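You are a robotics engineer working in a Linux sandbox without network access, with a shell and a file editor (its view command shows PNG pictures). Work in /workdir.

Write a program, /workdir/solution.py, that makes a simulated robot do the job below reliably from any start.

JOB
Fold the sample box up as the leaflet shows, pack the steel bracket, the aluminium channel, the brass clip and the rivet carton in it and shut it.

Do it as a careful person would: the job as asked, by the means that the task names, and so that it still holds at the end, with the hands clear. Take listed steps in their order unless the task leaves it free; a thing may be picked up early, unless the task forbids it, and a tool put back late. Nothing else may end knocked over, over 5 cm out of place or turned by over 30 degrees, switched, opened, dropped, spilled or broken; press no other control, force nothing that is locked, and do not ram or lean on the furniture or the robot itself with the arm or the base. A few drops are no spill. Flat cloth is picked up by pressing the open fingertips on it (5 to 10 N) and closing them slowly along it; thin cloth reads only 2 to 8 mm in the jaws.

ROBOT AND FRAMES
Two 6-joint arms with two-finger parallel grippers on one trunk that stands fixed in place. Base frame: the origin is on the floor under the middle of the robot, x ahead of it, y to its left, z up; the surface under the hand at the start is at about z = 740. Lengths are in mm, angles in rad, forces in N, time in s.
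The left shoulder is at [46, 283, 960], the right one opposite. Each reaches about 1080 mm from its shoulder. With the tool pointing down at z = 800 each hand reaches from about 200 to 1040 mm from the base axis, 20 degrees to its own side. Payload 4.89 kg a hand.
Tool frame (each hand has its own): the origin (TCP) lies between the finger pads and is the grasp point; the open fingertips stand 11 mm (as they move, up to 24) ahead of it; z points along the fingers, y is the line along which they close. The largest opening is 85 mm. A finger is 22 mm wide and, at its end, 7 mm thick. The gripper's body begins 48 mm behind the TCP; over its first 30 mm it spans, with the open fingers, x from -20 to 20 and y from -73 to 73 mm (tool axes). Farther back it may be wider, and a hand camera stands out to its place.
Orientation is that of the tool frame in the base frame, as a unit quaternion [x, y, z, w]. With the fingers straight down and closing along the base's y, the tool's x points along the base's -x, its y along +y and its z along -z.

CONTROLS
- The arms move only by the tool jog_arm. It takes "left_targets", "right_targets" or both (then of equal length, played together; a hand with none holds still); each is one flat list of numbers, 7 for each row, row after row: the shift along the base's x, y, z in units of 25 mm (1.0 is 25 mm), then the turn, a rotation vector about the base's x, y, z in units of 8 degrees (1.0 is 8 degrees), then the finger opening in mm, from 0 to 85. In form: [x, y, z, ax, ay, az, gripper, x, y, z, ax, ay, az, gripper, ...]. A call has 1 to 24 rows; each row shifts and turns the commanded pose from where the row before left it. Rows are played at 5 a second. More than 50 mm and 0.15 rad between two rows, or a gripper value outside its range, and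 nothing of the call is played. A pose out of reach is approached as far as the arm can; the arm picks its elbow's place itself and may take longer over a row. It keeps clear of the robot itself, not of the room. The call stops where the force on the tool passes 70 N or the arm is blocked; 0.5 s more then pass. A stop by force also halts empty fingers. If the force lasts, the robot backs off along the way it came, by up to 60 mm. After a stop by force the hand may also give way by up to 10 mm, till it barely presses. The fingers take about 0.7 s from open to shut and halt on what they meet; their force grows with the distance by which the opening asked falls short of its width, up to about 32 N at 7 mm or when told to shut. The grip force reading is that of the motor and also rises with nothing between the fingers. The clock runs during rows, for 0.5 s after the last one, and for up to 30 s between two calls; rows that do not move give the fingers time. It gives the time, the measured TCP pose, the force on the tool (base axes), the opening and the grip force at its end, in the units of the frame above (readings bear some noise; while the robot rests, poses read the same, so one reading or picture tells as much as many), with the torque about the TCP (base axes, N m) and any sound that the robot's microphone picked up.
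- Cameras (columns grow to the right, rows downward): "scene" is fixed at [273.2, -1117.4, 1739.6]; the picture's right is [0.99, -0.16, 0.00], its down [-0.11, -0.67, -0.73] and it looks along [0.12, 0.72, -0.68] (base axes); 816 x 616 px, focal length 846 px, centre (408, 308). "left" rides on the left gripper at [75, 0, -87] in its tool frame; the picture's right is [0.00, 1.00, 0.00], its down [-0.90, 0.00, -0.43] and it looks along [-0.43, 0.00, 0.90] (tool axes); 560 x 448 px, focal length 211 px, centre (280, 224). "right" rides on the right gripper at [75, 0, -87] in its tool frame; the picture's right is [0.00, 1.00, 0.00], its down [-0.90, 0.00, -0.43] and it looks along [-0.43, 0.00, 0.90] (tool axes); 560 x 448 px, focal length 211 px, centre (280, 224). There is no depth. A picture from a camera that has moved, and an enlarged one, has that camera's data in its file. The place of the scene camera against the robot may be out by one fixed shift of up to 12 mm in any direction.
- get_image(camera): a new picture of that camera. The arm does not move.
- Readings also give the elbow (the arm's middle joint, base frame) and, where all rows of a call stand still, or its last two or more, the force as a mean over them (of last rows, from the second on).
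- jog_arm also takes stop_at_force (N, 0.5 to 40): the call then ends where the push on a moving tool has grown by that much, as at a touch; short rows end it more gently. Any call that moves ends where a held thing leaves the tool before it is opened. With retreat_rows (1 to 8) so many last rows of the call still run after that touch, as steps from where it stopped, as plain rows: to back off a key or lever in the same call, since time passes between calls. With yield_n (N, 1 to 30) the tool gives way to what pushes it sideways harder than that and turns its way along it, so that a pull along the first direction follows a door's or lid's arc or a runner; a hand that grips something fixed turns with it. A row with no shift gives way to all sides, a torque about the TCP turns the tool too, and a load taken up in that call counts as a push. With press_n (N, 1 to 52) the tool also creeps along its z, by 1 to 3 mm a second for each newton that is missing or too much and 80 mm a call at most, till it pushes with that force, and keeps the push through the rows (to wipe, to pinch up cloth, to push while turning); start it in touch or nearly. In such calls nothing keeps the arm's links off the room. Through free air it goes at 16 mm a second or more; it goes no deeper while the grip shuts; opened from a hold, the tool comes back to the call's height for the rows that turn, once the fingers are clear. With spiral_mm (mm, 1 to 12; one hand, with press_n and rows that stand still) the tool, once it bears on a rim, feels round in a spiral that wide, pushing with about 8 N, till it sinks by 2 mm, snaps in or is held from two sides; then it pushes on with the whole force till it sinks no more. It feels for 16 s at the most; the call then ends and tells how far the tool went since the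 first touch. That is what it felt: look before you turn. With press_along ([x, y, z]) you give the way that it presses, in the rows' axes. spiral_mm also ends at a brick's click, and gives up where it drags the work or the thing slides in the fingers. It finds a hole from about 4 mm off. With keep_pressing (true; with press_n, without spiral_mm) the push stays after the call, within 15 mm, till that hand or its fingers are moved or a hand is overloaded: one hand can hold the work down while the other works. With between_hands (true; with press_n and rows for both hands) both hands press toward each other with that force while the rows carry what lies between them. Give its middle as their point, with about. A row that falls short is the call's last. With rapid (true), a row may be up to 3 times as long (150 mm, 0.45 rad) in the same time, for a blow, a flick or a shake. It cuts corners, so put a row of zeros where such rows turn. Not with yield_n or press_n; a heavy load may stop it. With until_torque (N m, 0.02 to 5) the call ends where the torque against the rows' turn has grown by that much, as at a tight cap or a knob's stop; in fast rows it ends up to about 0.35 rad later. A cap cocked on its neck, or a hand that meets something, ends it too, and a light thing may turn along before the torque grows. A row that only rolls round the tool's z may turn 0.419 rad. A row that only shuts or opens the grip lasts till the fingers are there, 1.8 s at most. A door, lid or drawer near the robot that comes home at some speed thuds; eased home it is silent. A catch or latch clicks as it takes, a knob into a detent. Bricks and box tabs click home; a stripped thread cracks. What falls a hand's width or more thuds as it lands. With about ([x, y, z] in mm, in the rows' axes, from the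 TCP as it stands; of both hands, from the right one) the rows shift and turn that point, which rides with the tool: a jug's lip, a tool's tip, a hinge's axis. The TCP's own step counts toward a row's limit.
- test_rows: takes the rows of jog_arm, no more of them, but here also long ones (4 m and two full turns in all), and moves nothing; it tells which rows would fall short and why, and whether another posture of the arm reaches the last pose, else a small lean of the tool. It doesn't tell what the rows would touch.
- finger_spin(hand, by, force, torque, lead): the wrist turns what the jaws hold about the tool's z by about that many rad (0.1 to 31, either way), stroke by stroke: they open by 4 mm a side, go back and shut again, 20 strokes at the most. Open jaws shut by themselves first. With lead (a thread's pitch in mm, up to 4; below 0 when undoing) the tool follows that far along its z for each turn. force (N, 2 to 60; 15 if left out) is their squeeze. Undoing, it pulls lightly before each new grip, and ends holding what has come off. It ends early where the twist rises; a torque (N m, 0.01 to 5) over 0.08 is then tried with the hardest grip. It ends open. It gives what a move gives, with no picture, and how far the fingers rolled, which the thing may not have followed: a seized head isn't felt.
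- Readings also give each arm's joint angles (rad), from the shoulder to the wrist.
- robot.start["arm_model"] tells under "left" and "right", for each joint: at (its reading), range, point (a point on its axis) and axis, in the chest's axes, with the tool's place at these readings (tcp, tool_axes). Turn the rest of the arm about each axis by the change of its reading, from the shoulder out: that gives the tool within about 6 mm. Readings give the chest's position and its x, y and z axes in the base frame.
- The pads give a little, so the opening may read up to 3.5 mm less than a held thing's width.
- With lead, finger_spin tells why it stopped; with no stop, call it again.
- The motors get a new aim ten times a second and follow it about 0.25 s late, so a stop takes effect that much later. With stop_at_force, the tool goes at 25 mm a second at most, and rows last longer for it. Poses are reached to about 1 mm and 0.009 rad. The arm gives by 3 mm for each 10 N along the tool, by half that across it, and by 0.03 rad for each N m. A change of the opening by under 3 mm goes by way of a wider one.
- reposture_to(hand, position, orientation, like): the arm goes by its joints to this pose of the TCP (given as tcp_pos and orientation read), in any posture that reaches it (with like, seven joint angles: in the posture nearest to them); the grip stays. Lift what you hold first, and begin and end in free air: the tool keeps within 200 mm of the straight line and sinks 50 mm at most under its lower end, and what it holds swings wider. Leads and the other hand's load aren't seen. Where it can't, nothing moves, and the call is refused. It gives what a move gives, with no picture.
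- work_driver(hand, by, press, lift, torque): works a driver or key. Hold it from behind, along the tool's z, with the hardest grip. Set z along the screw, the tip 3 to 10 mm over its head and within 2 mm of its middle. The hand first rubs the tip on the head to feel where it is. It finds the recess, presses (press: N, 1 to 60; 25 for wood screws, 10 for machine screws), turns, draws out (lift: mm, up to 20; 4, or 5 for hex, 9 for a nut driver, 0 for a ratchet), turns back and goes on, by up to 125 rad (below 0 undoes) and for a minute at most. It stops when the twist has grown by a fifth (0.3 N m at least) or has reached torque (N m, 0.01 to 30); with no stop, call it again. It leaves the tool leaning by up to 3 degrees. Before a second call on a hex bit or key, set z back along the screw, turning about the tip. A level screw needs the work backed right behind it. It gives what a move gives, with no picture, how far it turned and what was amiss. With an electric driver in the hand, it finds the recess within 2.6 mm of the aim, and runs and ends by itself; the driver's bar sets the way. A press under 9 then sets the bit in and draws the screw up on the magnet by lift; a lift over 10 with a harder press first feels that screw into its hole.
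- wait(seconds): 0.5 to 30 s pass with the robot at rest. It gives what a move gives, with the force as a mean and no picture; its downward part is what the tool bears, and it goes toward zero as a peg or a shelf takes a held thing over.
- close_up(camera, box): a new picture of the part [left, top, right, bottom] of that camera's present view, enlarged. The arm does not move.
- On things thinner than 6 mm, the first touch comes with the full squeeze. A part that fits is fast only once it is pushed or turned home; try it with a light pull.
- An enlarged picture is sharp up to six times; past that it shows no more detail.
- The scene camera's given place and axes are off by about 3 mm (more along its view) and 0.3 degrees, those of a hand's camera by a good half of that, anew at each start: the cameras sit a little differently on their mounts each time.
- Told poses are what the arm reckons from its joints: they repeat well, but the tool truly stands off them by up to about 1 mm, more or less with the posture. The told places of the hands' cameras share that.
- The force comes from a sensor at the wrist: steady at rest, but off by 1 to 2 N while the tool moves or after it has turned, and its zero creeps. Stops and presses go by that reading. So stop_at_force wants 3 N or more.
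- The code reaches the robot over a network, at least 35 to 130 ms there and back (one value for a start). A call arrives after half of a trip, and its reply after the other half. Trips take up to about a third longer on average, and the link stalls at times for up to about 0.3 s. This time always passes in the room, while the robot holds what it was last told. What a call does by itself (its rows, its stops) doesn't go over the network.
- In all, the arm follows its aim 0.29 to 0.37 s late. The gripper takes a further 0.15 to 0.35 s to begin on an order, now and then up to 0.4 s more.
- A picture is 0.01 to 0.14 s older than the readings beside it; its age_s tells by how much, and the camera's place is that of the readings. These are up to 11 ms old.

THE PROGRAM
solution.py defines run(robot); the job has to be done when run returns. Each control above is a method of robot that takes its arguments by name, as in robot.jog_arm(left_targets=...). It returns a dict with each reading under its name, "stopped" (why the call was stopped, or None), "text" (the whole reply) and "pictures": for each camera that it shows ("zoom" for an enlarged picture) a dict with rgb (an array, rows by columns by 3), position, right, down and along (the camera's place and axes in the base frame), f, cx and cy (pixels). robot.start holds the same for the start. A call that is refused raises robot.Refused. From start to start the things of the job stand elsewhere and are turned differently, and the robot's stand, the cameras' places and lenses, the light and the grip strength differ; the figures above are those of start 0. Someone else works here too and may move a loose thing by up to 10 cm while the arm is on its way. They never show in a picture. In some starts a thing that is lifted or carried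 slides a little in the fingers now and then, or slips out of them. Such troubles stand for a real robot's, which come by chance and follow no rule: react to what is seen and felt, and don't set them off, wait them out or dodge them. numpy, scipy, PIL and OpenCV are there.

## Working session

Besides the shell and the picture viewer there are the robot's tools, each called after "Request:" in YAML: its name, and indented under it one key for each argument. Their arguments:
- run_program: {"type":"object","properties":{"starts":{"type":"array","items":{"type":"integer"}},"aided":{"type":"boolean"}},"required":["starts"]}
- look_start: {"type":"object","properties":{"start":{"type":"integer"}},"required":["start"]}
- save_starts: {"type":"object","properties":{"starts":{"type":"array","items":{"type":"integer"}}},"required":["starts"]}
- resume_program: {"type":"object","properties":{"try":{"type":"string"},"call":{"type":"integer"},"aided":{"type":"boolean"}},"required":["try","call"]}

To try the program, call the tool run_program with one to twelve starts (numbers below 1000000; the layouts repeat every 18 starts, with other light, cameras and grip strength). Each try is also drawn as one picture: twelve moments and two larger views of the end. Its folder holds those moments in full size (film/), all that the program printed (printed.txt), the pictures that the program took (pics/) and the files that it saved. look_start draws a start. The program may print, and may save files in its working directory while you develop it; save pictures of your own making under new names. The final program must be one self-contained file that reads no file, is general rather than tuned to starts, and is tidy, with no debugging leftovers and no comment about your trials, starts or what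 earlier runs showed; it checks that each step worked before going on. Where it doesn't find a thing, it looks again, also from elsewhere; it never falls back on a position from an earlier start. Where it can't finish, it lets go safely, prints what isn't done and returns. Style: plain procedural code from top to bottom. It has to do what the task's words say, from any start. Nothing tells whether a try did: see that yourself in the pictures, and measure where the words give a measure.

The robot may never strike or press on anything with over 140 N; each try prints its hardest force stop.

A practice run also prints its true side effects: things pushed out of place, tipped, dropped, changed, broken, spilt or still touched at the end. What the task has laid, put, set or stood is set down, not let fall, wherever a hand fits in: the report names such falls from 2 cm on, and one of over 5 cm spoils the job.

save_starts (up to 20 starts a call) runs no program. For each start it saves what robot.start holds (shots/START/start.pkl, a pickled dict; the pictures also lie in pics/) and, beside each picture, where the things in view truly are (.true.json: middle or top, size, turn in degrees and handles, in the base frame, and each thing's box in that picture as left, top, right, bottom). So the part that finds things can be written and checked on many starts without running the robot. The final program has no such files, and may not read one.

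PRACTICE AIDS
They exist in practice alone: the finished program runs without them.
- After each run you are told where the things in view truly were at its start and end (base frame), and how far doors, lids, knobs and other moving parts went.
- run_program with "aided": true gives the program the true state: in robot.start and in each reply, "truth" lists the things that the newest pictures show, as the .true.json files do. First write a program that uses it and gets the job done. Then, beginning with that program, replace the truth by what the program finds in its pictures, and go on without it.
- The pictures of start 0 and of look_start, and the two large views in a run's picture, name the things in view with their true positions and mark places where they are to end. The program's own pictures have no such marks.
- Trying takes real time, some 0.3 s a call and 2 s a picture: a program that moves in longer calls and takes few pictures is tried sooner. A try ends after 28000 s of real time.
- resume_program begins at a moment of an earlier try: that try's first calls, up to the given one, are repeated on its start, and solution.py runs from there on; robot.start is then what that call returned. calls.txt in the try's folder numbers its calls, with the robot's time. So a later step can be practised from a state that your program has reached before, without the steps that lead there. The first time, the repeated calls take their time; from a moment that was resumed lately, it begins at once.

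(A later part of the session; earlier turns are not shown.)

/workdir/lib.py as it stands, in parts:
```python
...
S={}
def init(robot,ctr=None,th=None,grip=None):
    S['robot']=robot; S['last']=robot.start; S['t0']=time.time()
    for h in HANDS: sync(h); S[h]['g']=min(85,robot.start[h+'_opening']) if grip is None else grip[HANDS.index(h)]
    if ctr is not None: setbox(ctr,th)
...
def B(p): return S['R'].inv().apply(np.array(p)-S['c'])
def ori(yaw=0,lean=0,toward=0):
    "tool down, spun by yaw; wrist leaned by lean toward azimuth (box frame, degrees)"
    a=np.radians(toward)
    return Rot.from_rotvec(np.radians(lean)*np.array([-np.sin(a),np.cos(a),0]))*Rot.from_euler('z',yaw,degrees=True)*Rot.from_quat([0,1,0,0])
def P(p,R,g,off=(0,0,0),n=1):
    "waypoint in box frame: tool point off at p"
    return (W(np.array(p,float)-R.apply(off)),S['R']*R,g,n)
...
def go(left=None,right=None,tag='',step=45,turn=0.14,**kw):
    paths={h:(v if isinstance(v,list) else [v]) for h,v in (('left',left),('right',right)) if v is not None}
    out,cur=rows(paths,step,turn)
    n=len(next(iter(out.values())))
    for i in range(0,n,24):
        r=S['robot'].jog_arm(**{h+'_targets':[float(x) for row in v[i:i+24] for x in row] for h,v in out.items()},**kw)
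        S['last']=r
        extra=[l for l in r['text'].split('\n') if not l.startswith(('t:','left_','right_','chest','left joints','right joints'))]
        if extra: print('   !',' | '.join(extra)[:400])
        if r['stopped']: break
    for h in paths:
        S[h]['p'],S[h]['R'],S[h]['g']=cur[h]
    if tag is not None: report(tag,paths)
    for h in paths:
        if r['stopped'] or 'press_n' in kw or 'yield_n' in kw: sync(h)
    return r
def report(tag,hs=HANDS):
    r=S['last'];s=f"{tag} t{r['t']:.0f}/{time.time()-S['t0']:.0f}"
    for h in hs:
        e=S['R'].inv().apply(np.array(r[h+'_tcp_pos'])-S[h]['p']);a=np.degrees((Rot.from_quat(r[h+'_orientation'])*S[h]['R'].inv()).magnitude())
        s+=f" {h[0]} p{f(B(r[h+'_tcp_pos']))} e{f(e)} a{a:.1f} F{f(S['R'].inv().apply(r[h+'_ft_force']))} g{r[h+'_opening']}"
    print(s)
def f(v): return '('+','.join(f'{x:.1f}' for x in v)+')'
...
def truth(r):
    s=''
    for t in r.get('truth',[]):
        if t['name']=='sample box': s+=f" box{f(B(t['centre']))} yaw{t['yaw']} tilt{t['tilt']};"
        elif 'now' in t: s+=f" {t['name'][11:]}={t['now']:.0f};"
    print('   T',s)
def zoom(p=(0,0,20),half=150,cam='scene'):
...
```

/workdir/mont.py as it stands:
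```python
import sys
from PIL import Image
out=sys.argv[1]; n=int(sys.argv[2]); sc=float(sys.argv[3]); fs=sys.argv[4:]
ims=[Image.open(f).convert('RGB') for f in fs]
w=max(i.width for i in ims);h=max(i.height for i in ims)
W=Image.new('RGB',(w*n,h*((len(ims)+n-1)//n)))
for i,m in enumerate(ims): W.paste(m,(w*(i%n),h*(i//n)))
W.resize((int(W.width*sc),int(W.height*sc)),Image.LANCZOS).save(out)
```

View /workdir/pics/a.png

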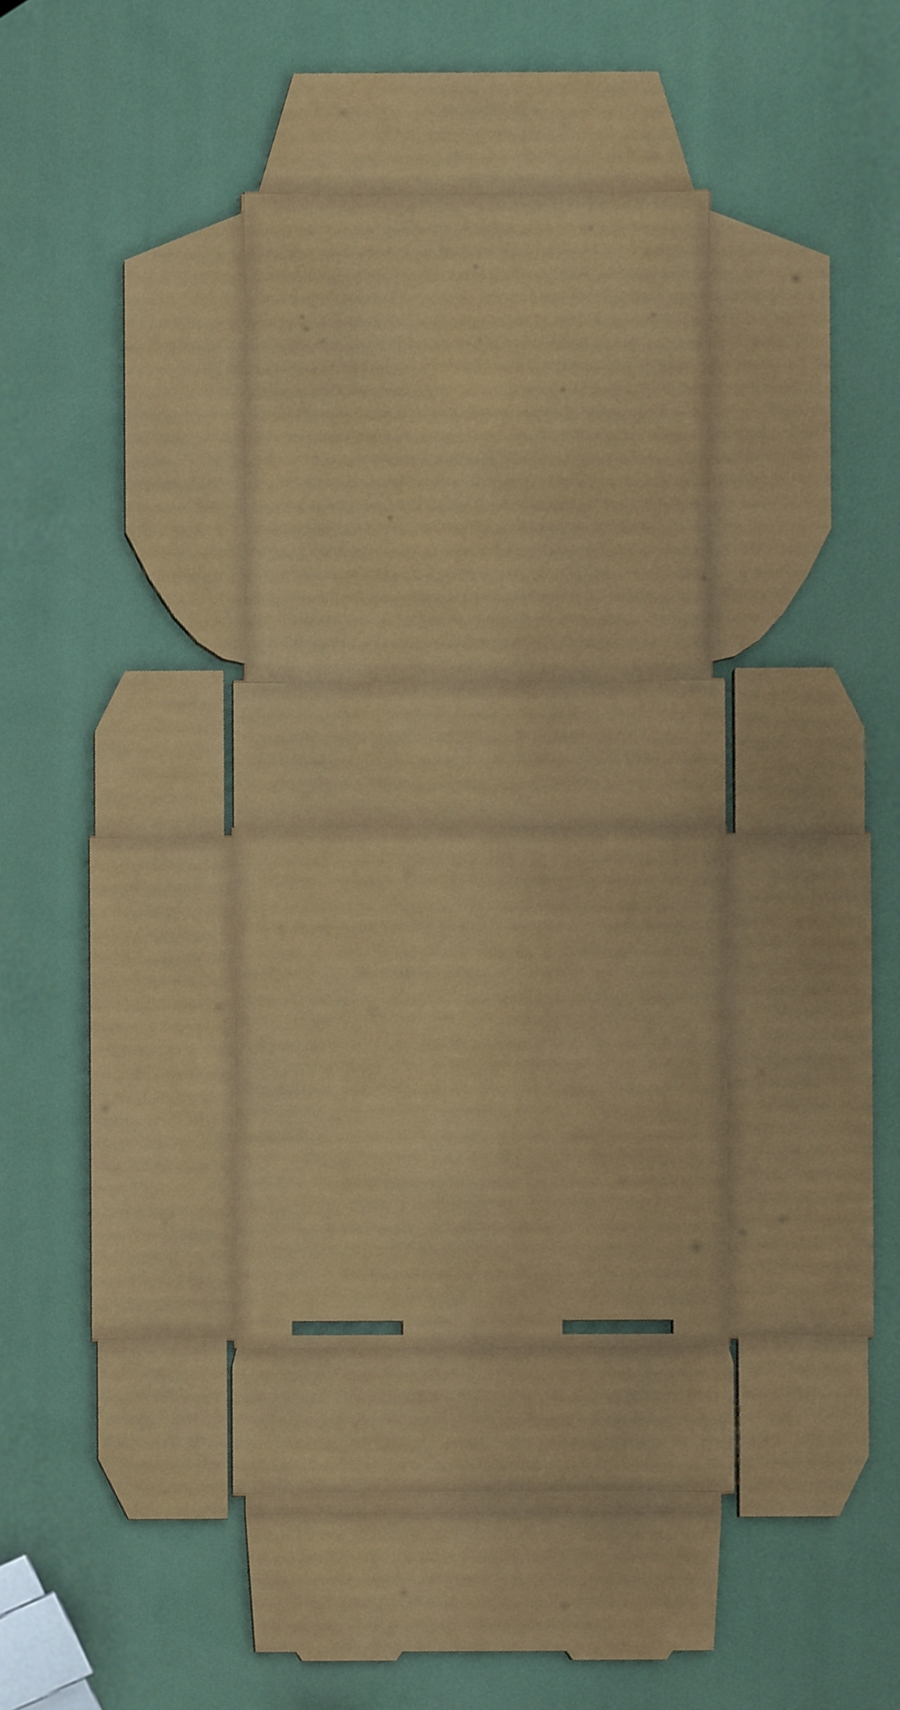

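View /workdir/pics/b.png

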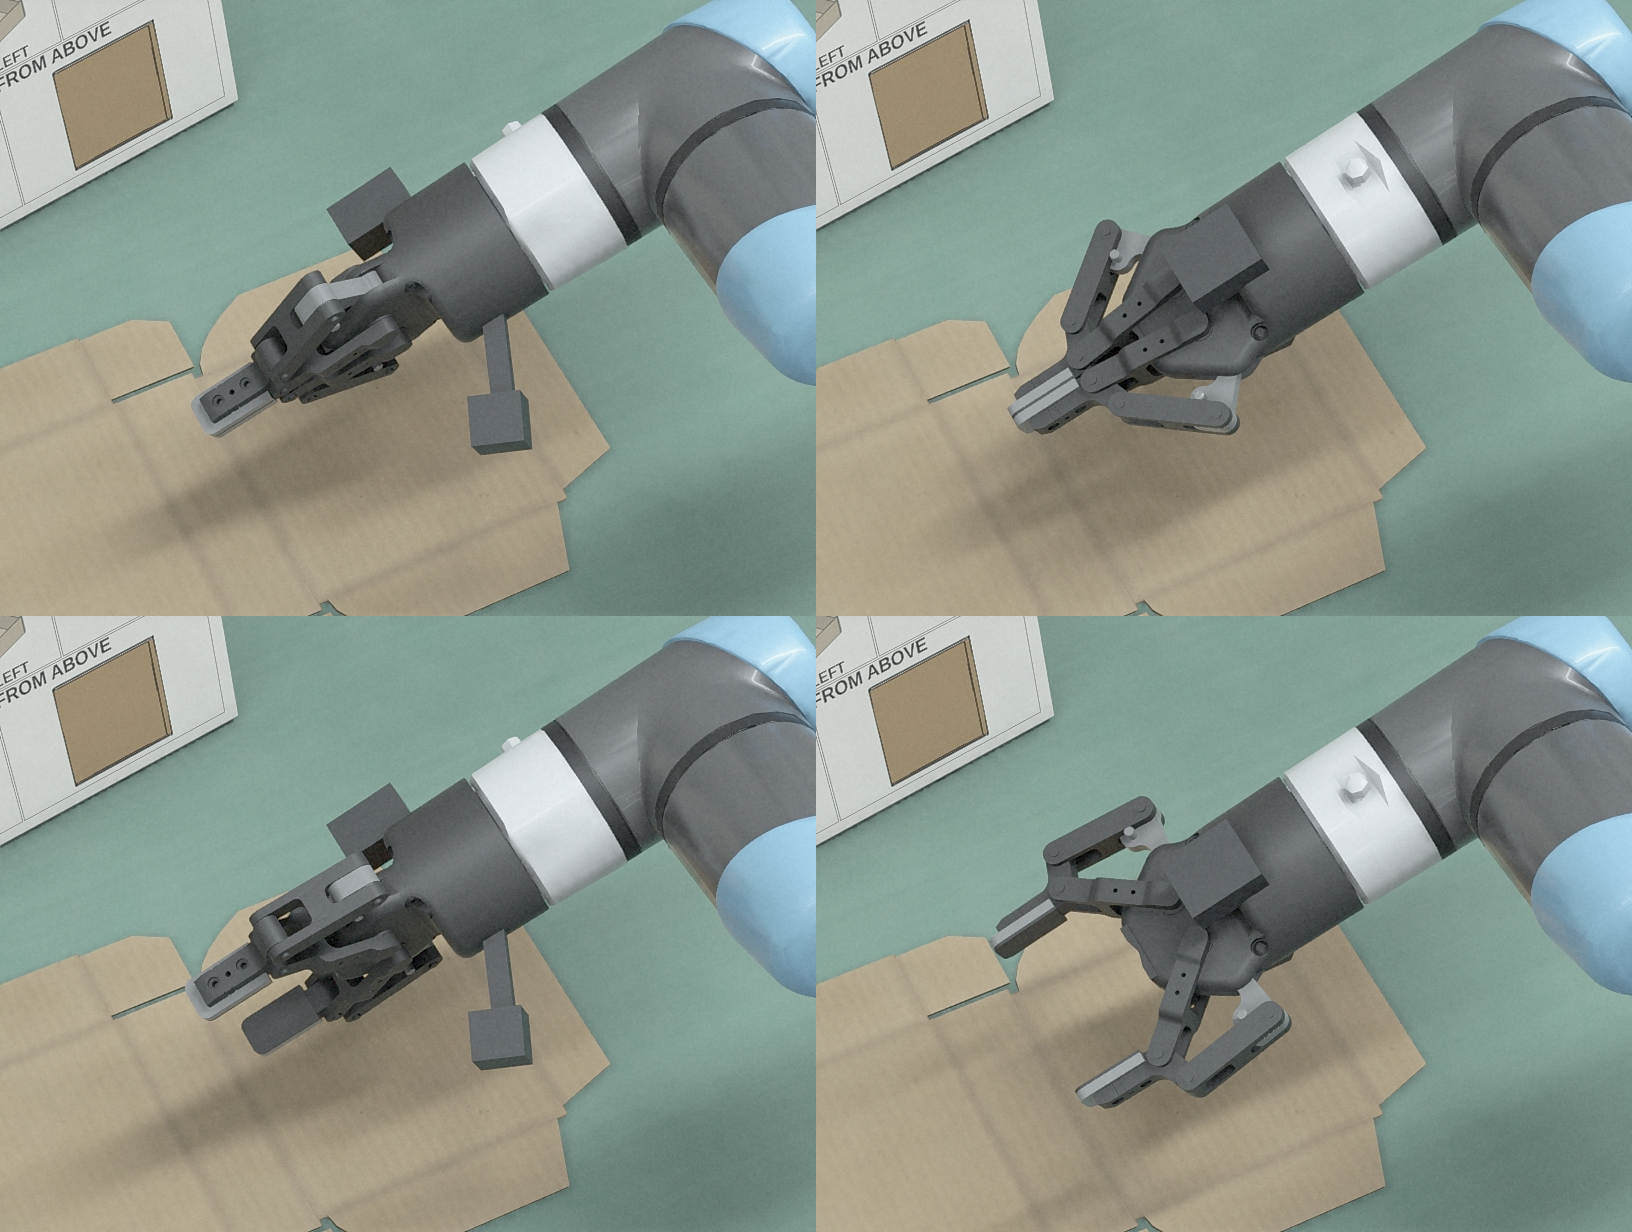

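```bash
cd /workdir; cat > solution.py <<'E'
import sys; sys.path.insert(0,'/workdir')
from lib import *
def run(robot):
    init(robot,(458,-70),-1.4)
    TIP=(0,0,24)
    RL=ori(0,25,70)
    RR=ori(0,0,0)
    go(left=P((30,50,120),RL,0,TIP),right=P((-150,-50,120),RR,0,TIP),tag='above')
    go(left=P((30,50,15),RL,0,TIP),right=P((-150,-50,10),RR,0,TIP),tag='near')
    go(left=P((30,50,-5),RL,0,TIP,n=10),stop_at_force=12,tag='L touch')
    go(right=P((-150,-50,-5),RR,0,TIP,n=15),stop_at_force=4,tag='R touch')
    C=(-11,0,24)
    go(right=P((-136,-50,0.8),RR,0,C,n=2),tag='R up')
    go(right=P((-126,-50,0.8),RR,0,C,n=20),stop_at_force=5,tag='R edge')
    zoom((-100,-30,10),100)
    x0=B(S['right']['p'])[0]+11+1
    r=-x0-81.5;print(r)
    def arc(a): a=np.radians(a); return P((-81.5-r*np.cos(a),-50,0.8+r*np.sin(a)),RR,0,C)
    for lo,hi in((3,16),(20,31),(35,46),(50,61)):
        go(right=[arc(a) for a in range(lo,hi,3 if lo==3 else 5)],tag='arc');zoom((-100,-30,10),100)
    for a in (90,110,130):
        h=35 if a<120 else 25
        x=-81.5+(h-1.5)*np.tan(np.radians(a-90))-1.5
        go(right=P((x,-50,h),RR,0,C,n=5),tag='push');zoom((-100,-30,10),100)
        go(right=P((-140,-50,h),RR,0,C,n=5),tag='back');zoom((-100,-30,10),100)
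    robot.wait(seconds=10);zoom((-100,-30,10),100)
E
```

```text
(no output)
```

Request:
run_program:
  starts: [10]
  aided: true

```text
start 10: the program ran to its end; ended at 43 s after 29 calls; force stops 0; side effects: sample box is still touched; picture: runs/005_start10/film.png
truly, at the start (base frame, mm): sample box middle [458.0, -70.0, 741.0], turned 179.0 degrees; steel bracket middle [309.0, 122.0, 749.0], turned 63.0 degrees; sample box inside top [458.0, -72.0, 743.0], turned 179.0 degrees; aluminium channel middle [380.0, 311.0, 749.0], turned -77.0 degrees; brass clip middle [407.0, 166.0, 749.0], turned 112.0 degrees; rivet carton middle [293.0, 238.0, 749.0], turned -120.0 degrees; box leaflet middle [763.0, -105.0, 873.0], turned -83.0 degrees; sample box left side middle [564.0, -73.0, 741.0], turned to 0.0 degrees (shut 90.0, open 0.0); sample box left back ear middle [561.0, -183.0, 741.0], turned to 0.0 degrees (shut 90.0, open 0.0); sample box inner wall middle [462.0, 95.0, 741.0], turned to 0.0 degrees (shut 90.0, open 0.0); sample box left front ear middle [566.0, 40.0, 741.0], turned to -0.0 degrees (shut 90.0, open 0.0); sample box wall top middle [461.0, 68.0, 741.0], turned to -0.0 degrees (shut 90.0, open 0.0); sample box back wall middle [455.0, -181.0, 741.0], turned to -0.0 degrees (shut 90.0, open 0.0); sample box left lid wing middle [548.0, -292.0, 741.0], turned to 0.0 degrees (shut 90.0, open 0.0); sample box front wall middle [461.0, 40.0, 741.0], turned to -0.0 degrees (shut 90.0, open 0.0); sample box lid middle [453.0, -286.0, 741.0], turned to 0.0 degrees (shut 90.0, open 0.0)
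truly, at the end (base frame, mm): sample box middle [461.0, -71.0, 741.0], turned 179.0 degrees; steel bracket middle [309.0, 122.0, 749.0], turned 63.0 degrees; sample box inside top [461.0, -72.0, 743.0], turned 179.0 degrees; aluminium channel middle [380.0, 311.0, 749.0], turned -77.0 degrees; brass clip middle [407.0, 166.0, 749.0], turned 112.0 degrees; rivet carton middle [293.0, 238.0, 749.0], turned -120.0 degrees; sample box front wall middle [463.0, 40.0, 742.0], turned to 0.0 degrees (shut 90.0, open 0.0); sample box right side middle [356.0, -69.0, 742.0], turned to 0.1 degrees (shut 90.0, open 0.0); sample box wall top middle [463.0, 68.0, 742.0], turned to -0.0 degrees (shut 90.0, open 0.0); sample box right back ear middle [354.0, -179.0, 742.0], turned to 0.0 degrees (shut 90.0, open 0.0); sample box left front ear middle [568.0, 41.0, 742.0], turned to 0.0 degrees (shut 90.0, open 0.0); sample box left side middle [567.0, -72.0, 742.0], turned to 0.0 degrees (shut 90.0, open 0.0); sample box inner wall middle [463.0, 95.0, 742.0], turned to -0.0 degrees (shut 90.0, open 0.0); sample box right front ear middle [357.0, 43.0, 742.0], turned to 0.0 degrees (shut 90.0, open 0.0); sample box back wall middle [460.0, -181.0, 741.0], turned to 0.0 degrees (shut 90.0, open 0.0); sample box left back ear middle [565.0, -182.0, 742.0], turned to 0.0 degrees (shut 90.0, open 0.0)
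truly, parts that move: sample box left side turns from 90 (shut) to 0 (open) degrees: 0 at the start, 0 to 0 on the way, 0 at the end; sample box left back ear turns from 90 (shut) to 0 (open) degrees: 0 at the start, 0 to 0 on the way, 0 at the end; sample box inner wall turns from 90 (shut) to 0 (open) degrees: 0 at the start, 0 to 0 on the way, -0 at the end; sample box left front ear turns from 90 (shut) to 0 (open) degrees: -0 at the start, -0 to -0 on the way, 0 at the end; sample box wall top turns from 90 (shut) to 0 (open) degrees: -0 at the start, -0 to -0 on the way, -0 at the end; sample box back wall turns from 90 (shut) to 0 (open) degrees: -0 at the start, -0 to -0 on the way, 0 at the end; sample box left lid wing turns from 90 (shut) to 0 (open) degrees: 0 at the start, 0 to 0 on the way, 0 at the end; sample box front wall turns from 90 (shut) to 0 (open) degrees: -0 at the start, -0 to -0 on the way, 0 at the end
ght back ear=0; wall top=-0; left front ear=0; left side=0; inner wall=-0; right front ear=0; back wall=-0; right lid wing=-0;
arc t20/36 r p(-123.3,-49.6,55.4) e(-0.1,0.4,-0.2) a0.2 F(0.3,-0.2,-0.3) g0.0
   T  box(3.0,-0.9,1.0) yaw179.0 tilt0; front wall=0; right side=0; right back ear=0; wall top=-0; left front ear=0; left side=0; inner wall=-0; right front ear=0; back wall=-0; right lid wing=-0;
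arc t21/40 r p(-113.8,-49.9,61.9) e(0.4,0.1,-0.6) a0.2 F(0.2,0.0,-0.3) g0.0
   T  box(3.0,-0.9,1.0) yaw179.0 tilt0; front wall=0; right side=0; right back ear=0; wall top=-0; left front ear=0; left side=0; inner wall=-0; back wall=0; right front ear=0; right lid wing=-0;
push t23/44 r p(-94.0,-49.9,59.0) e(-0.0,0.1,0.0) a0.2 F(-0.3,-0.6,-0.3) g0.0
   T  box(3.0,-0.9,1.0) yaw179.0 tilt0; front wall=0; right side=0; right back ear=0; wall top=-0; left front ear=0; left side=0; inner wall=-0; back wall=0; right front ear=0; right lid wing=-0;
back t25/49 r p(-150.4,-49.6,58.9) e(0.6,0.4,-0.1) a0.1 F(0.5,-0.2,-0.1) g0.0
   T  box(3.0,-0.9,1.0) yaw179.0 tilt0; front wall=0; wall top=-0; right side=0; left front ear=0; right back ear=0; left side=0; inner wall=-0; right front ear=0; back wall=0; left back ear=0;
push t27/53 r p(-81.8,-49.8,59.1) e(-0.0,0.2,0.1) a0.2 F(-0.1,0.1,0.4) g0.0
   T  box(3.0,-0.9,1.0) yaw179.0 tilt0; front wall=0; right side=0; right back ear=0; wall top=-0; left front ear=0; left side=0; inner wall=-0; back wall=0; right front ear=0; right lid wing=-0;
back t29/58 r p(-151.1,-49.3,59.1) e(-0.1,0.7,0.1) a0.1 F(0.4,-0.3,-0.3) g0.0
   T  box(3.0,-0.9,1.0) yaw179.0 tilt0; front wall=0; wall top=-0; right side=0; left front ear=0; right back ear=0; left side=0; inner wall=-0; right front ear=0; back wall=0; left back ear=0;
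push t30/62 r p(-74.9,-49.5,49.0) e(-0.6,0.5,0.0) a0.2 F(0.3,0.0,-0.2) g0.0
   T  box(3.0,-0.9,1.0) yaw179.0 tilt0; front wall=0; right side=0; right back ear=0; wall top=-0; left front ear=0; left side=0; back wall=0; inner wall=-0; right front ear=0; right lid wing=-0;
back t32/66 r p(-150.5,-49.6,49.2) e(0.5,0.4,0.2) a0.1 F(0.6,0.2,-0.2) g0.0
   T  box(3.0,-0.9,1.0) yaw179.0 tilt0; front wall=0; right side=0; wall top=-0; right back ear=0; left front ear=0; left side=0; inner wall=-0; right front ear=0; back wall=0; left back ear=0;
   T  box(3.0,-0.9,1.0) yaw179.0 tilt0; front wall=0; right side=0; wall top=-0; right back ear=0; left front ear=0; left side=0; inner wall=-0; right front ear=0; back wall=0; left back ear=0;
```

```bash
cd /workdir; d=$(ls -d runs/* | tail -1); cut -c1-200 $d/printed.txt | sed 's/ [a-z ]*=-\?0;//g'; python3 mont.py pics/a.png 4 0.5 $d/pics/*zoom.png
```

```text
above t2/3 l p(33.0,59.4,141.5) e(-0.5,-0.1,-0.3) a0.4 F(0.6,0.8,0.0) g0.0 r p(-149.8,-49.7,143.9) e(0.2,0.3,-0.1) a0.1 F(0.3,0.3,1.1) g0.0
near t4/4 l p(33.2,59.5,36.9) e(-0.3,-0.0,0.1) a0.3 F(0.3,-0.4,0.6) g0.0 r p(-150.7,-50.1,34.1) e(-0.7,-0.1,0.1) a0.2 F(-0.0,0.4,0.7) g0.0
   ! stopped in row 10 (left hand): the force on the tool changed by as much as was asked; the commanded pose now lies on the row's line, as far along as the tool got
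L touch t6/8 l p(33.0,59.4,27.2) e(-0.5,-0.1,10.4) a0.4 F(0.2,0.7,2.0) g0.0
   ! stopped in row 12 (right hand): the force on the tool changed by as much as was asked; the commanded pose now lies on the row's line, as far along as the tool got
R touch t9/14 r p(-150.7,-49.8,24.1) e(-0.7,0.2,5.1) a0.1 F(0.1,-0.1,0.9) g0.0
R up t10/16 r p(-147.1,-50.5,24.1) e(-0.1,-0.5,-0.7) a0.2 F(-0.3,-0.1,0.0) g0.0
R edge t15/24 r p(-136.5,-49.8,25.0) e(0.5,0.2,0.2) a0.2 F(-1.0,-0.5,0.1) g0.0
   T  box(3.0,0.1,1.0) yaw179.0 tilt0;
43.49999999999997
arc t17/29 r p(-134.1,-49.6,36.0) e(0.4,0.4,-0.1) a0.1 F(0.2,-0.1,-0.5) g0.0
   T  box(3.0,-0.9,1.0) yaw179.0 tilt0;
arc t19/33 r p(-130.1,-49.9,46.6) e(0.1,0.1,0.1) a0.2 F(-0.1,0.3,-0.7) g0.0
   T  box(3.0,-0.9,1.0) yaw179.0 tilt0;
arc t20/36 r p(-123.3,-49.6,55.4) e(-0.1,0.4,-0.2) a0.2 F(0.3,-0.2,-0.3) g0.0
   T  box(3.0,-0.9,1.0) yaw179.0 tilt0;
arc t21/40 r p(-113.8,-49.9,61.9) e(0.4,0.1,-0.6) a0.2 F(0.2,0.0,-0.3) g0.0
   T  box(3.0,-0.9,1.0) yaw179.0 tilt0;
push t23/44 r p(-94.0,-49.9,59.0) e(-0.0,0.1,0.0) a0.2 F(-0.3,-0.6,-0.3) g0.0
   T  box(3.0,-0.9,1.0) yaw179.0 tilt0;
back t25/49 r p(-150.4,-49.6,58.9) e(0.6,0.4,-0.1) a0.1 F(0.5,-0.2,-0.1) g0.0
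   T  box(3.0,-0.9,1.0) yaw179.0 tilt0;
push t27/53 r p(-81.8,-49.8,59.1) e(-0.0,0.2,0.1) a0.2 F(-0.1,0.1,0.4) g0.0
   T  box(3.0,-0.9,1.0) yaw179.0 tilt0;
back t29/58 r p(-151.1,-49.3,59.1) e(-0.1,0.7,0.1) a0.1 F(0.4,-0.3,-0.3) g0.0
   T  box(3.0,-0.9,1.0) yaw179.0 tilt0;
push t30/62 r p(-74.9,-49.5,49.0) e(-0.6,0.5,0.0) a0.2 F(0.3,0.0,-0.2) g0.0
   T  box(3.0,-0.9,1.0) yaw179.0 tilt0;
back t32/66 r p(-150.5,-49.6,49.2) e(0.5,0.4,0.2) a0.1 F(0.6,0.2,-0.2) g0.0
   T  box(3.0,-0.9,1.0) yaw179.0 tilt0;
   T  box(3.0,-0.9,1.0) yaw179.0 tilt0;
```

View /workdir/pics/a.png

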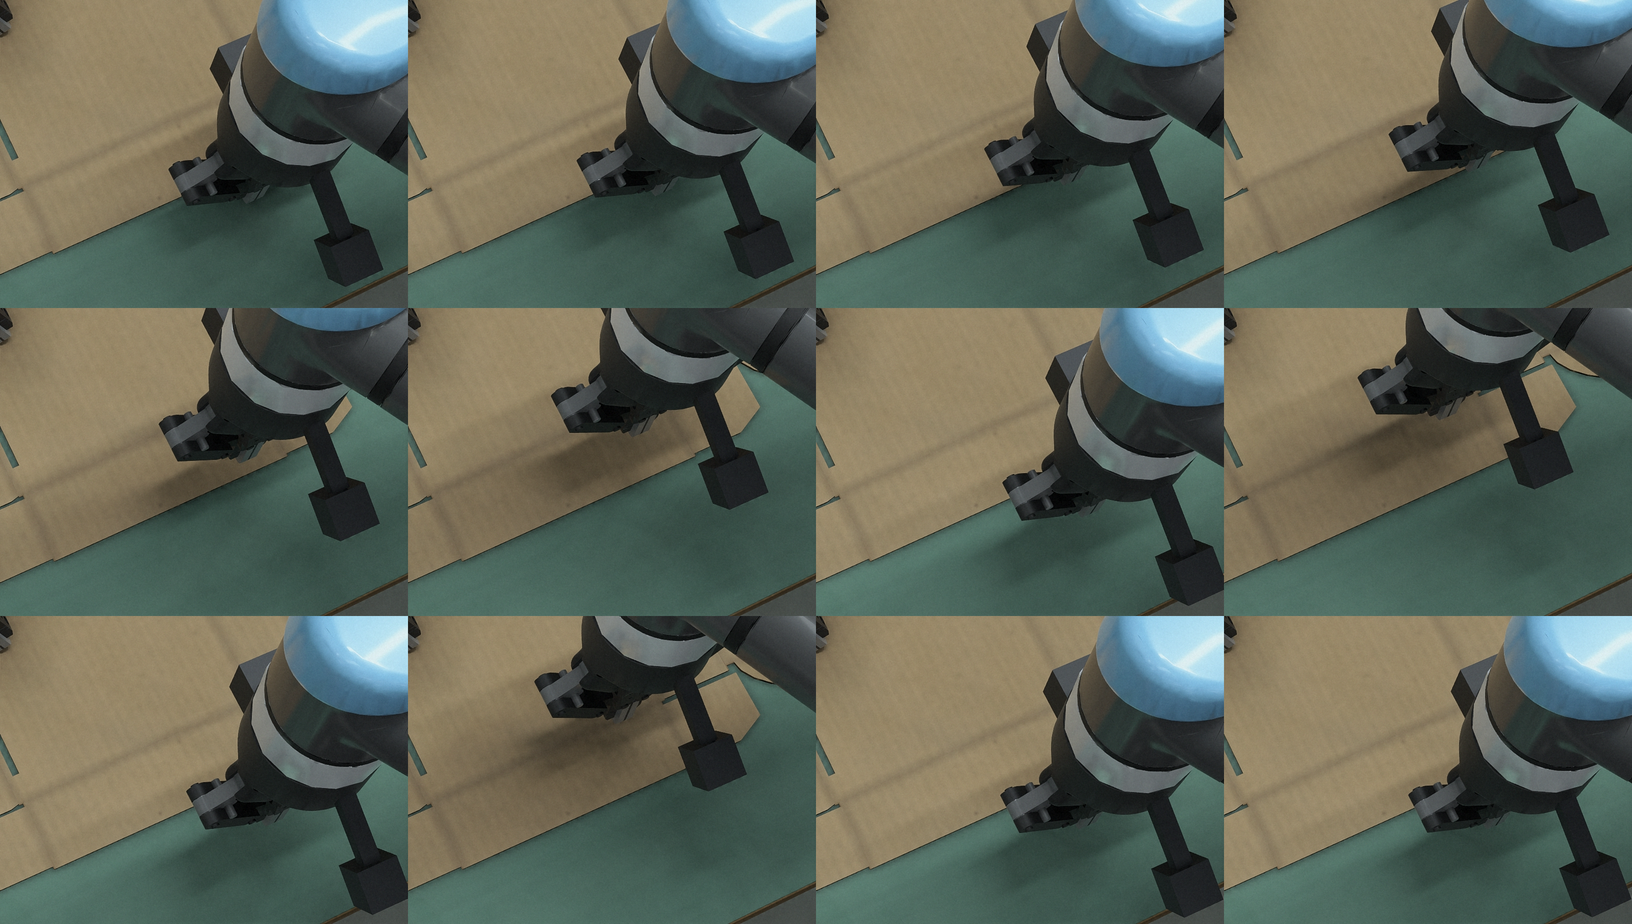

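```bash
cd /workdir; python3 - <<'E'
s=open('lib.py').read()
s=s.replace("""elif 'now' in t: s+=""","""elif 'now' in t and abs(t['now'])>0.5: s+=""")
s=s.replace("if extra: print('   !',' | '.join(extra)[:400])","if extra: print('   !',' | '.join(extra).replace('the force on the tool changed by as much as was asked; the commanded pose now lies on the row\\'s line, as far along as the tool got','touch')[:400])")
open('lib.py','w').write(s)
s=open('solution.py').read()
s=s.replace("    go(right=P((-150,-50,-5)","    go(left=P((30,50,-1),RL,0,TIP,n=3),tag='L press')\n    go(right=P((-150,-50,-5)")
s=s.replace("+11+1","+11+1.5")
open('solution.py','w').write(s)
E
cat > v.sh <<'E'
#!/bin/bash
# usage: v.sh cols scale [pattern]
d=$(ls -d runs/* | tail -1); python3 mont.py pics/a.png $1 $2 $(ls $d/pics/*.png | grep -v 000_ | grep -E "${3:-.}")
E
chmod +x v.sh
```

```text
(no output)
```

Request:
run_program:
  starts: [10]
  aided: true

```text
start 10: the program ran to its end; ended at 44 s after 30 calls; force stops 0; side effects: sample box is still touched; picture: runs/006_start10/film.png
truly, at the start (base frame, mm): sample box middle [458.0, -70.0, 741.0], turned 179.0 degrees; steel bracket middle [309.0, 122.0, 749.0], turned 63.0 degrees; sample box inside top [458.0, -72.0, 743.0], turned 179.0 degrees; aluminium channel middle [380.0, 311.0, 749.0], turned -77.0 degrees; brass clip middle [407.0, 166.0, 749.0], turned 112.0 degrees; rivet carton middle [293.0, 238.0, 749.0], turned -120.0 degrees; box leaflet middle [763.0, -105.0, 873.0], turned -83.0 degrees; sample box left side middle [564.0, -73.0, 741.0], turned to 0.0 degrees (shut 90.0, open 0.0); sample box left back ear middle [561.0, -183.0, 741.0], turned to 0.0 degrees (shut 90.0, open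 0.0); sample box inner wall middle [462.0, 95.0, 741.0], turned to 0.0 degrees (shut 90.0, open 0.0); sample box left front ear middle [566.0, 40.0, 741.0], turned to -0.0 degrees (shut 90.0, open 0.0); sample box wall top middle [461.0, 68.0, 741.0], turned to -0.0 degrees (shut 90.0, open 0.0); sample box back wall middle [455.0, -181.0, 741.0], turned to -0.0 degrees (shut 90.0, open 0.0); sample box left lid wing middle [548.0, -292.0, 741.0], turned to 0.0 degrees (shut 90.0, open 0.0); sample box front wall middle [461.0, 40.0, 741.0], turned to -0.0 degrees (shut 90.0, open 0.0); sample box lid middle [453.0, -286.0, 741.0], turned to 0.0 degrees (shut 90.0, open 0.0)
truly, at the end (base frame, mm): sample box middle [462.0, -71.0, 741.0], turned 180.0 degrees; steel bracket middle [309.0, 122.0, 749.0], turned 63.0 degrees; sample box inside top [462.0, -73.0, 743.0], turned 180.0 degrees; aluminium channel middle [380.0, 311.0, 749.0], turned -77.0 degrees; brass clip middle [407.0, 166.0, 749.0], turned 112.0 degrees; rivet carton middle [293.0, 238.0, 749.0], turned -120.0 degrees; sample box front wall middle [462.0, 40.0, 742.0], turned to 0.0 degrees (shut 90.0, open 0.0); sample box right side middle [356.0, -71.0, 742.0], turned to 1.4 degrees (shut 90.0, open 0.0); sample box wall top middle [462.0, 67.0, 742.0], turned to -0.0 degrees (shut 90.0, open 0.0); sample box right back ear middle [356.0, -181.0, 742.0], turned to 0.0 degrees (shut 90.0, open 0.0); sample box left front ear middle [567.0, 41.0, 742.0], turned to 0.0 degrees (shut 90.0, open 0.0); sample box left side middle [567.0, -71.0, 742.0], turned to 0.0 degrees (shut 90.0, open 0.0); sample box inner wall middle [462.0, 94.0, 742.0], turned to -0.0 degrees (shut 90.0, open 0.0); sample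 box right front ear middle [356.0, 42.0, 742.0], turned to 0.0 degrees (shut 90.0, open 0.0); sample box back wall middle [461.0, -182.0, 741.0], turned to 0.0 degrees (shut 90.0, open 0.0); sample box left back ear middle [567.0, -181.0, 742.0], turned to 0.0 degrees (shut 90.0, open 0.0)
truly, parts that move: sample box left side turns from 90 (shut) to 0 (open) degrees: 0 at the start, 0 to 0 on the way, 0 at the end; sample box left back ear turns from 90 (shut) to 0 (open) degrees: 0 at the start, 0 to 0 on the way, 0 at the end; sample box inner wall turns from 90 (shut) to 0 (open) degrees: 0 at the start, 0 to 0 on the way, -0 at the end; sample box left front ear turns from 90 (shut) to 0 (open) degrees: -0 at the start, -0 to -0 on the way, 0 at the end; sample box wall top turns from 90 (shut) to 0 (open) degrees: -0 at the start, -0 to -0 on the way, -0 at the end; sample box back wall turns from 90 (shut) to 0 (open) degrees: -0 at the start, -0 to -0 on the way, 0 at the end; sample box left lid wing turns from 90 (shut) to 0 (open) degrees: 0 at the start, 0 to 0 on the way, 0 at the end; sample box front wall turns from 90 (shut) to 0 (open) degrees: -0 at the start, -0 to -0 on the way, 0 at the end
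above t2/3 l p(33.0,59.4,141.5) e(-0.5,-0.1,-0.3) a0.4 F(0.6,0.8,0.0) g0.0 r p(-149.8,-49.7,143.9) e(0.2,0.3,-0.1) a0.1 F(0.3,0.3,1.1) g0.0
near t4/5 l p(33.2,59.5,36.9) e(-0.3,-0.0,0.1) a0.3 F(0.3,-0.4,0.6) g0.0 r p(-150.7,-50.1,34.1) e(-0.7,-0.1,0.1) a0.2 F(-0.0,0.4,0.7) g0.0
   ! stopped in row 10 (left hand): touch
L touch t6/9 l p(33.0,59.4,27.2) e(-0.5,-0.1,10.4) a0.4 F(0.2,0.7,2.0) g0.0
L press t8/12 l p(33.2,59.5,26.1) e(-0.3,-0.0,5.3) a0.3 F(-3.6,2.4,14.3) g0.0
   ! stopped in row 12 (right hand): touch
R touch t11/18 r p(-151.4,-49.9,24.3) e(-1.4,0.1,5.3) a0.1 F(-0.0,0.3,0.0) g0.0
R up t12/20 r p(-146.1,-50.2,24.5) e(0.9,-0.2,-0.3) a0.2 F(-0.3,0.3,0.0) g0.0
R edge t17/30 r p(-136.9,-50.4,24.6) e(0.1,-0.4,-0.2) a0.3 F(-2.6,-1.5,0.2) g0.0
   T  box(2.0,0.0,1.0) yaw179.0 tilt0;
42.99999999999997
arc t18/35 r p(-133.1,-50.3,35.5) e(0.9,-0.3,-0.4) a0.1 F(-0.1,-0.1,-0.2) g0.0
   T  box(4.0,-0.9,1.0) yaw180.0 tilt0; right side=1;
arc t20/40 r p(-129.5,-49.4,46.1) e(0.2,0.6,-0.2) a0.1 F(0.2,0.0,-0.2) g0.0
   T  box(4.0,-0.9,1.0) yaw180.0 tilt0; right side=1;
arc t21/44 r p(-122.7,-50.0,54.9) e(0.2,-0.0,-0.3) a0.2 F(0.3,-0.3,-0.3) g0.0
   T  box(4.0,-0.9,1.0) yaw180.0 tilt0; right side=1;
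arc t23/47 r p(-113.5,-49.8,61.5) e(0.5,0.2,-0.5) a0.2 F(-0.1,-0.4,-0.4) g0.0
   T  box(4.0,-0.9,1.0) yaw180.0 tilt0; right side=1;
push t25/52 r p(-93.4,-49.6,58.7) e(0.6,0.4,-0.3) a0.2 F(-0.2,0.3,0.0) g0.0
   T  box(4.0,-0.9,1.0) yaw180.0 tilt0; right side=1;
back t26/58 r p(-150.4,-50.0,58.8) e(0.6,0.0,-0.2) a0.1 F(0.7,0.1,-0.2) g0.0
   T  box(4.0,-0.9,1.0) yaw180.0 tilt0; right side=1;
push t28/62 r p(-81.3,-49.7,58.6) e(0.5,0.3,-0.4) a0.2 F(0.1,-0.2,-0.2) g0.0
   T  box(4.0,-0.9,1.0) yaw180.0 tilt0; right side=1;
back t30/67 r p(-150.1,-49.8,58.8) e(0.9,0.2,-0.2) a0.1 F(0.6,0.2,0.3) g0.0
   T  box(4.0,-0.9,1.0) yaw180.0 tilt0; right side=1;
push t32/73 r p(-74.1,-50.3,48.5) e(0.2,-0.3,-0.5) a0.3 F(0.2,0.0,0.2) g0.0
   T  box(4.0,-0.9,1.0) yaw180.0 tilt0; right side=1;
back t34/77 r p(-150.2,-49.8,49.0) e(0.8,0.2,0.0) a0.1 F(0.5,-0.6,0.1) g0.0
   T  box(4.0,-0.9,1.0) yaw180.0 tilt0; right side=1;
   T  box(4.0,-0.9,1.0) yaw180.0 tilt0; right side=1;
```

```bash
cd /workdir; cat >> lib.py <<'E'
def tipz(g):
    "how far the fingertips stand ahead of the TCP at opening g"
    return 24-56.9+np.sqrt(57.15**2-(g/2-5.3)**2)*1.0 if False else float(np.interp(g,[0,20,40,60,85],[24,22.9,20.7,17.3,11]))
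def boxnow(r):
    for t in r['truth']:
        if t['name']=='sample box': return B(t['centre'])
E
cat > solution.py <<'E'
import sys; sys.path.insert(0,'/workdir')
from lib import *
def run(robot):
    init(robot,(458,-70),-1.4)
    RL=ori(90,30,90);T85=(0,0,11)
    go(left=P((15,10,120),RL,85,T85),right=P((-150,-50,150),ori(-90),0),tag=None)
    go(left=P((15,10,15),RL,85,T85),tag=None)
    go(left=P((15,10,-4),RL,85,T85,n=6),tag='L press')
    for name,RR,g,C in (('pad4',ori(-90,4,180),60,(0,-30,tipz(60))),('back0',ori(-90),0,(0,7,24)),('pad12',ori(-90,12,180),30,(0,-15,tipz(30)))):
        print(name,f(RR.apply((0,1,0))))
        Y=-50
        go(right=P((-140,Y,30),RR,g,C,n=5),tag=None)
        go(right=P((-140,Y,6),RR,g,C),tag=None)
        go(right=P((-140,Y,-4),RR,g,C,n=10),stop_at_force=4,tag='R touch')
        z=(B(S['right']['p'])+RR.apply(C))[2]+0.3;print('z',z)
        go(right=P((-122,Y,z),RR,g,C,n=12),stop_at_force=4,tag='R edge')
        x=(B(S['right']['p'])+RR.apply(C))[0];print('x',x)
        go(right=[P((x,Y,z),RR,g,C,n=5),P((x+1,Y,z+10),RR,g,C,n=10),P((x+1,Y,z+10),RR,g,C,n=3)],press_n=7,press_along=list(S['R'].apply((1,0,0))),keep_pressing=True,tag='lift')
        zoom((-100,-30,10),100)
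        go(right=P((-140,Y,30),RR,g,C),tag=None)
        zoom((-100,-30,10),100)
E
```

```text
(no output)
```

Request:
run_program:
  starts: [10]
  aided: true

```text
start 10: the program ran to its end; ended at 47 s after 27 calls; force stops 0; side effects: sample box is still touched; picture: runs/007_start10/film.png
truly, at the start (base frame, mm): sample box middle [458.0, -70.0, 741.0], turned 179.0 degrees; steel bracket middle [309.0, 122.0, 749.0], turned 63.0 degrees; sample box inside top [458.0, -72.0, 743.0], turned 179.0 degrees; aluminium channel middle [380.0, 311.0, 749.0], turned -77.0 degrees; brass clip middle [407.0, 166.0, 749.0], turned 112.0 degrees; rivet carton middle [293.0, 238.0, 749.0], turned -120.0 degrees; box leaflet middle [763.0, -105.0, 873.0], turned -83.0 degrees; sample box left side middle [564.0, -73.0, 741.0], turned to 0.0 degrees (shut 90.0, open 0.0); sample box left back ear middle [561.0, -183.0, 741.0], turned to 0.0 degrees (shut 90.0, open 0.0); sample box inner wall middle [462.0, 95.0, 741.0], turned to 0.0 degrees (shut 90.0, open 0.0); sample box left front ear middle [566.0, 40.0, 741.0], turned to -0.0 degrees (shut 90.0, open 0.0); sample box wall top middle [461.0, 68.0, 741.0], turned to -0.0 degrees (shut 90.0, open 0.0); sample box back wall middle [455.0, -181.0, 741.0], turned to -0.0 degrees (shut 90.0, open 0.0); sample box left lid wing middle [548.0, -292.0, 741.0], turned to 0.0 degrees (shut 90.0, open 0.0); sample box front wall middle [461.0, 40.0, 741.0], turned to -0.0 degrees (shut 90.0, open 0.0); sample box lid middle [453.0, -286.0, 741.0], turned to 0.0 degrees (shut 90.0, open 0.0)
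truly, at the end (base frame, mm): sample box middle [474.0, -70.0, 741.0], turned 179.0 degrees; steel bracket middle [309.0, 122.0, 749.0], turned 63.0 degrees; sample box inside top [474.0, -72.0, 743.0], turned 179.0 degrees; aluminium channel middle [380.0, 311.0, 749.0], turned -77.0 degrees; brass clip middle [407.0, 166.0, 749.0], turned 112.0 degrees; rivet carton middle [293.0, 238.0, 749.0], turned -120.0 degrees; sample box right side middle [369.0, -68.0, 741.0], turned to -0.0 degrees (shut 90.0, open 0.0); sample box right back ear middle [367.0, -178.0, 742.0], turned to 0.0 degrees (shut 90.0, open 0.0); sample box front wall middle [476.0, 41.0, 742.0], turned to 0.0 degrees (shut 90.0, open 0.0); sample box left side middle [580.0, -72.0, 742.0], turned to 0.0 degrees (shut 90.0, open 0.0); sample box wall top middle [477.0, 68.0, 742.0], turned to -0.0 degrees (shut 90.0, open 0.0); sample box back wall middle [473.0, -181.0, 741.0], turned to 0.0 degrees (shut 90.0, open 0.0); sample box right front ear middle [371.0, 44.0, 742.0], turned to 0.0 degrees (shut 90.0, open 0.0); sample box left front ear middle [582.0, 41.0, 742.0], turned to 0.0 degrees (shut 90.0, open 0.0); sample box inner wall middle [477.0, 95.0, 742.0], turned to -0.0 degrees (shut 90.0, open 0.0); sample box left back ear middle [578.0, -182.0, 742.0], turned to 0.0 degrees (shut 90.0, open 0.0)
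truly, parts that move: sample box left side turns from 90 (shut) to 0 (open) degrees: 0 at the start, 0 to 0 on the way, 0 at the end; sample box left back ear turns from 90 (shut) to 0 (open) degrees: 0 at the start, 0 to 0 on the way, 0 at the end; sample box inner wall turns from 90 (shut) to 0 (open) degrees: 0 at the start, 0 to 0 on the way, -0 at the end; sample box left front ear turns from 90 (shut) to 0 (open) degrees: -0 at the start, -0 to -0 on the way, 0 at the end; sample box wall top turns from 90 (shut) to 0 (open) degrees: -0 at the start, -0 to -0 on the way, -0 at the end; sample box back wall turns from 90 (shut) to 0 (open) degrees: -0 at the start, -0 to -0 on the way, 0 at the end; sample box left lid wing turns from 90 (shut) to 0 (open) degrees: 0 at the start, 0 to 0 on the way, 0 at the end; sample box front wall turns from 90 (shut) to 0 (open) degrees: -0 at the start, -0 to -0 on the way, 0 at the end
L press t6/8 l p(15.3,14.6,16.9) e(0.3,-0.9,11.4) a0.4 F(-2.8,0.0,28.2) g85.7
pad4 (1.0,0.0,0.1)
   ! stopped in row 7 (right hand): touch
R touch t11/18 r p(-111.6,-51.0,21.7) e(-0.3,-1.0,6.3) a0.2 F(0.5,0.4,0.2) g60.1
z 2.64944771818132
R edge t14/25 r p(-93.6,-50.9,21.6) e(-0.3,-0.9,-0.4) a0.3 F(-3.2,-0.8,-0.6) g60.5
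x -122.00000000000001
lift t19/34 r p(-72.4,-50.2,30.9) e(19.9,-0.2,-1.1) a0.3 F(-0.7,-0.0,-0.5) g60.1
   T  box(10.0,0.2,1.0) yaw179.0 tilt0; right side=1;
   T  box(10.0,0.2,1.0) yaw179.0 tilt0; right side=1;
back0 (1.0,0.0,0.0)
   ! stopped in row 9 (right hand): touch
R touch t25/48 r p(-145.9,-50.2,24.2) e(1.1,-0.2,4.2) a0.1 F(0.2,0.7,0.3) g0.0
z 0.5000000000000455
R edge t28/54 r p(-128.4,-49.6,24.3) e(0.6,0.4,-0.2) a0.1 F(-0.3,-0.3,-0.2) g0.0
x -122.0
lift t32/62 r p(-96.6,-49.7,33.9) e(31.4,0.3,-0.6) a0.1 F(-0.5,-0.3,-0.2) g0.0
   T  box(16.0,0.4,2.0) yaw179.0 tilt0;
   T  box(16.0,0.4,1.0) yaw179.0 tilt0;
pad12 (1.0,0.0,0.2)
   ! stopped in row 7 (right hand): touch
R touch t38/76 r p(-128.8,-49.7,27.5) e(1.0,0.3,7.1) a0.4 F(0.2,0.2,0.4) g29.9
z 3.3577069417366507
R edge t41/82 r p(-112.0,-50.3,27.6) e(-0.1,-0.3,-0.2) a0.2 F(-0.6,0.1,-0.1) g29.9
x -122.0
lift t46/89 r p(-80.2,-50.6,37.6) e(30.7,-0.6,-0.2) a0.2 F(-0.5,0.3,-0.2) g29.9
   T  box(16.0,0.4,1.0) yaw179.0 tilt0;
   T  box(16.0,0.4,1.0) yaw179.0 tilt0;
```

```bash
cd /workdir; cat > solution.py <<'E'
import sys; sys.path.insert(0,'/workdir')
from lib import *
def w(s,tag='w'):
    S['last']=S['robot'].wait(seconds=s);report(tag)
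def run(robot):
    init(robot,(458,-70),-1.4)
    RL=ori(90,30,90);T85=(0,0,11)
    go(left=P((15,-10,120),RL,85,T85),right=P((-170,-50,150),ori(-90),0),tag=None)
    go(left=P((15,-10,15),RL,85,T85),tag=None)
    go(left=P((15,-10,-4),RL,85,T85,n=6),tag='L press')
    RR,g,C=ori(-90),0,(0,7,24)
    Y=-50
    go(right=P((-136,Y,6),RR,g,C),tag=None)
    go(right=P((-136,Y,0.5),RR,g,C,n=2),tag=None);w(.5)
    robot.get_image(camera='right')
    go(right=P((-127,Y,0.5),RR,g,C,n=2),tag=None);report('push')
    w(0.5);w(1);w(2)
    truth(robot.get_image(camera='right'))
    robot.close_up(camera='right',box=[220,180,340,276])
    go(right=[P((-124,Y,0.5),RR,g,C),P((-120,Y,12),RR,g,C),P((-110,Y,28),RR,g,C)],tag=None);report('fast')
    zoom((-100,-30,10),100);robot.close_up(camera='right',box=[220,180,340,276])
    robot.get_image(camera='left')
E
```

```text
(no output)
```

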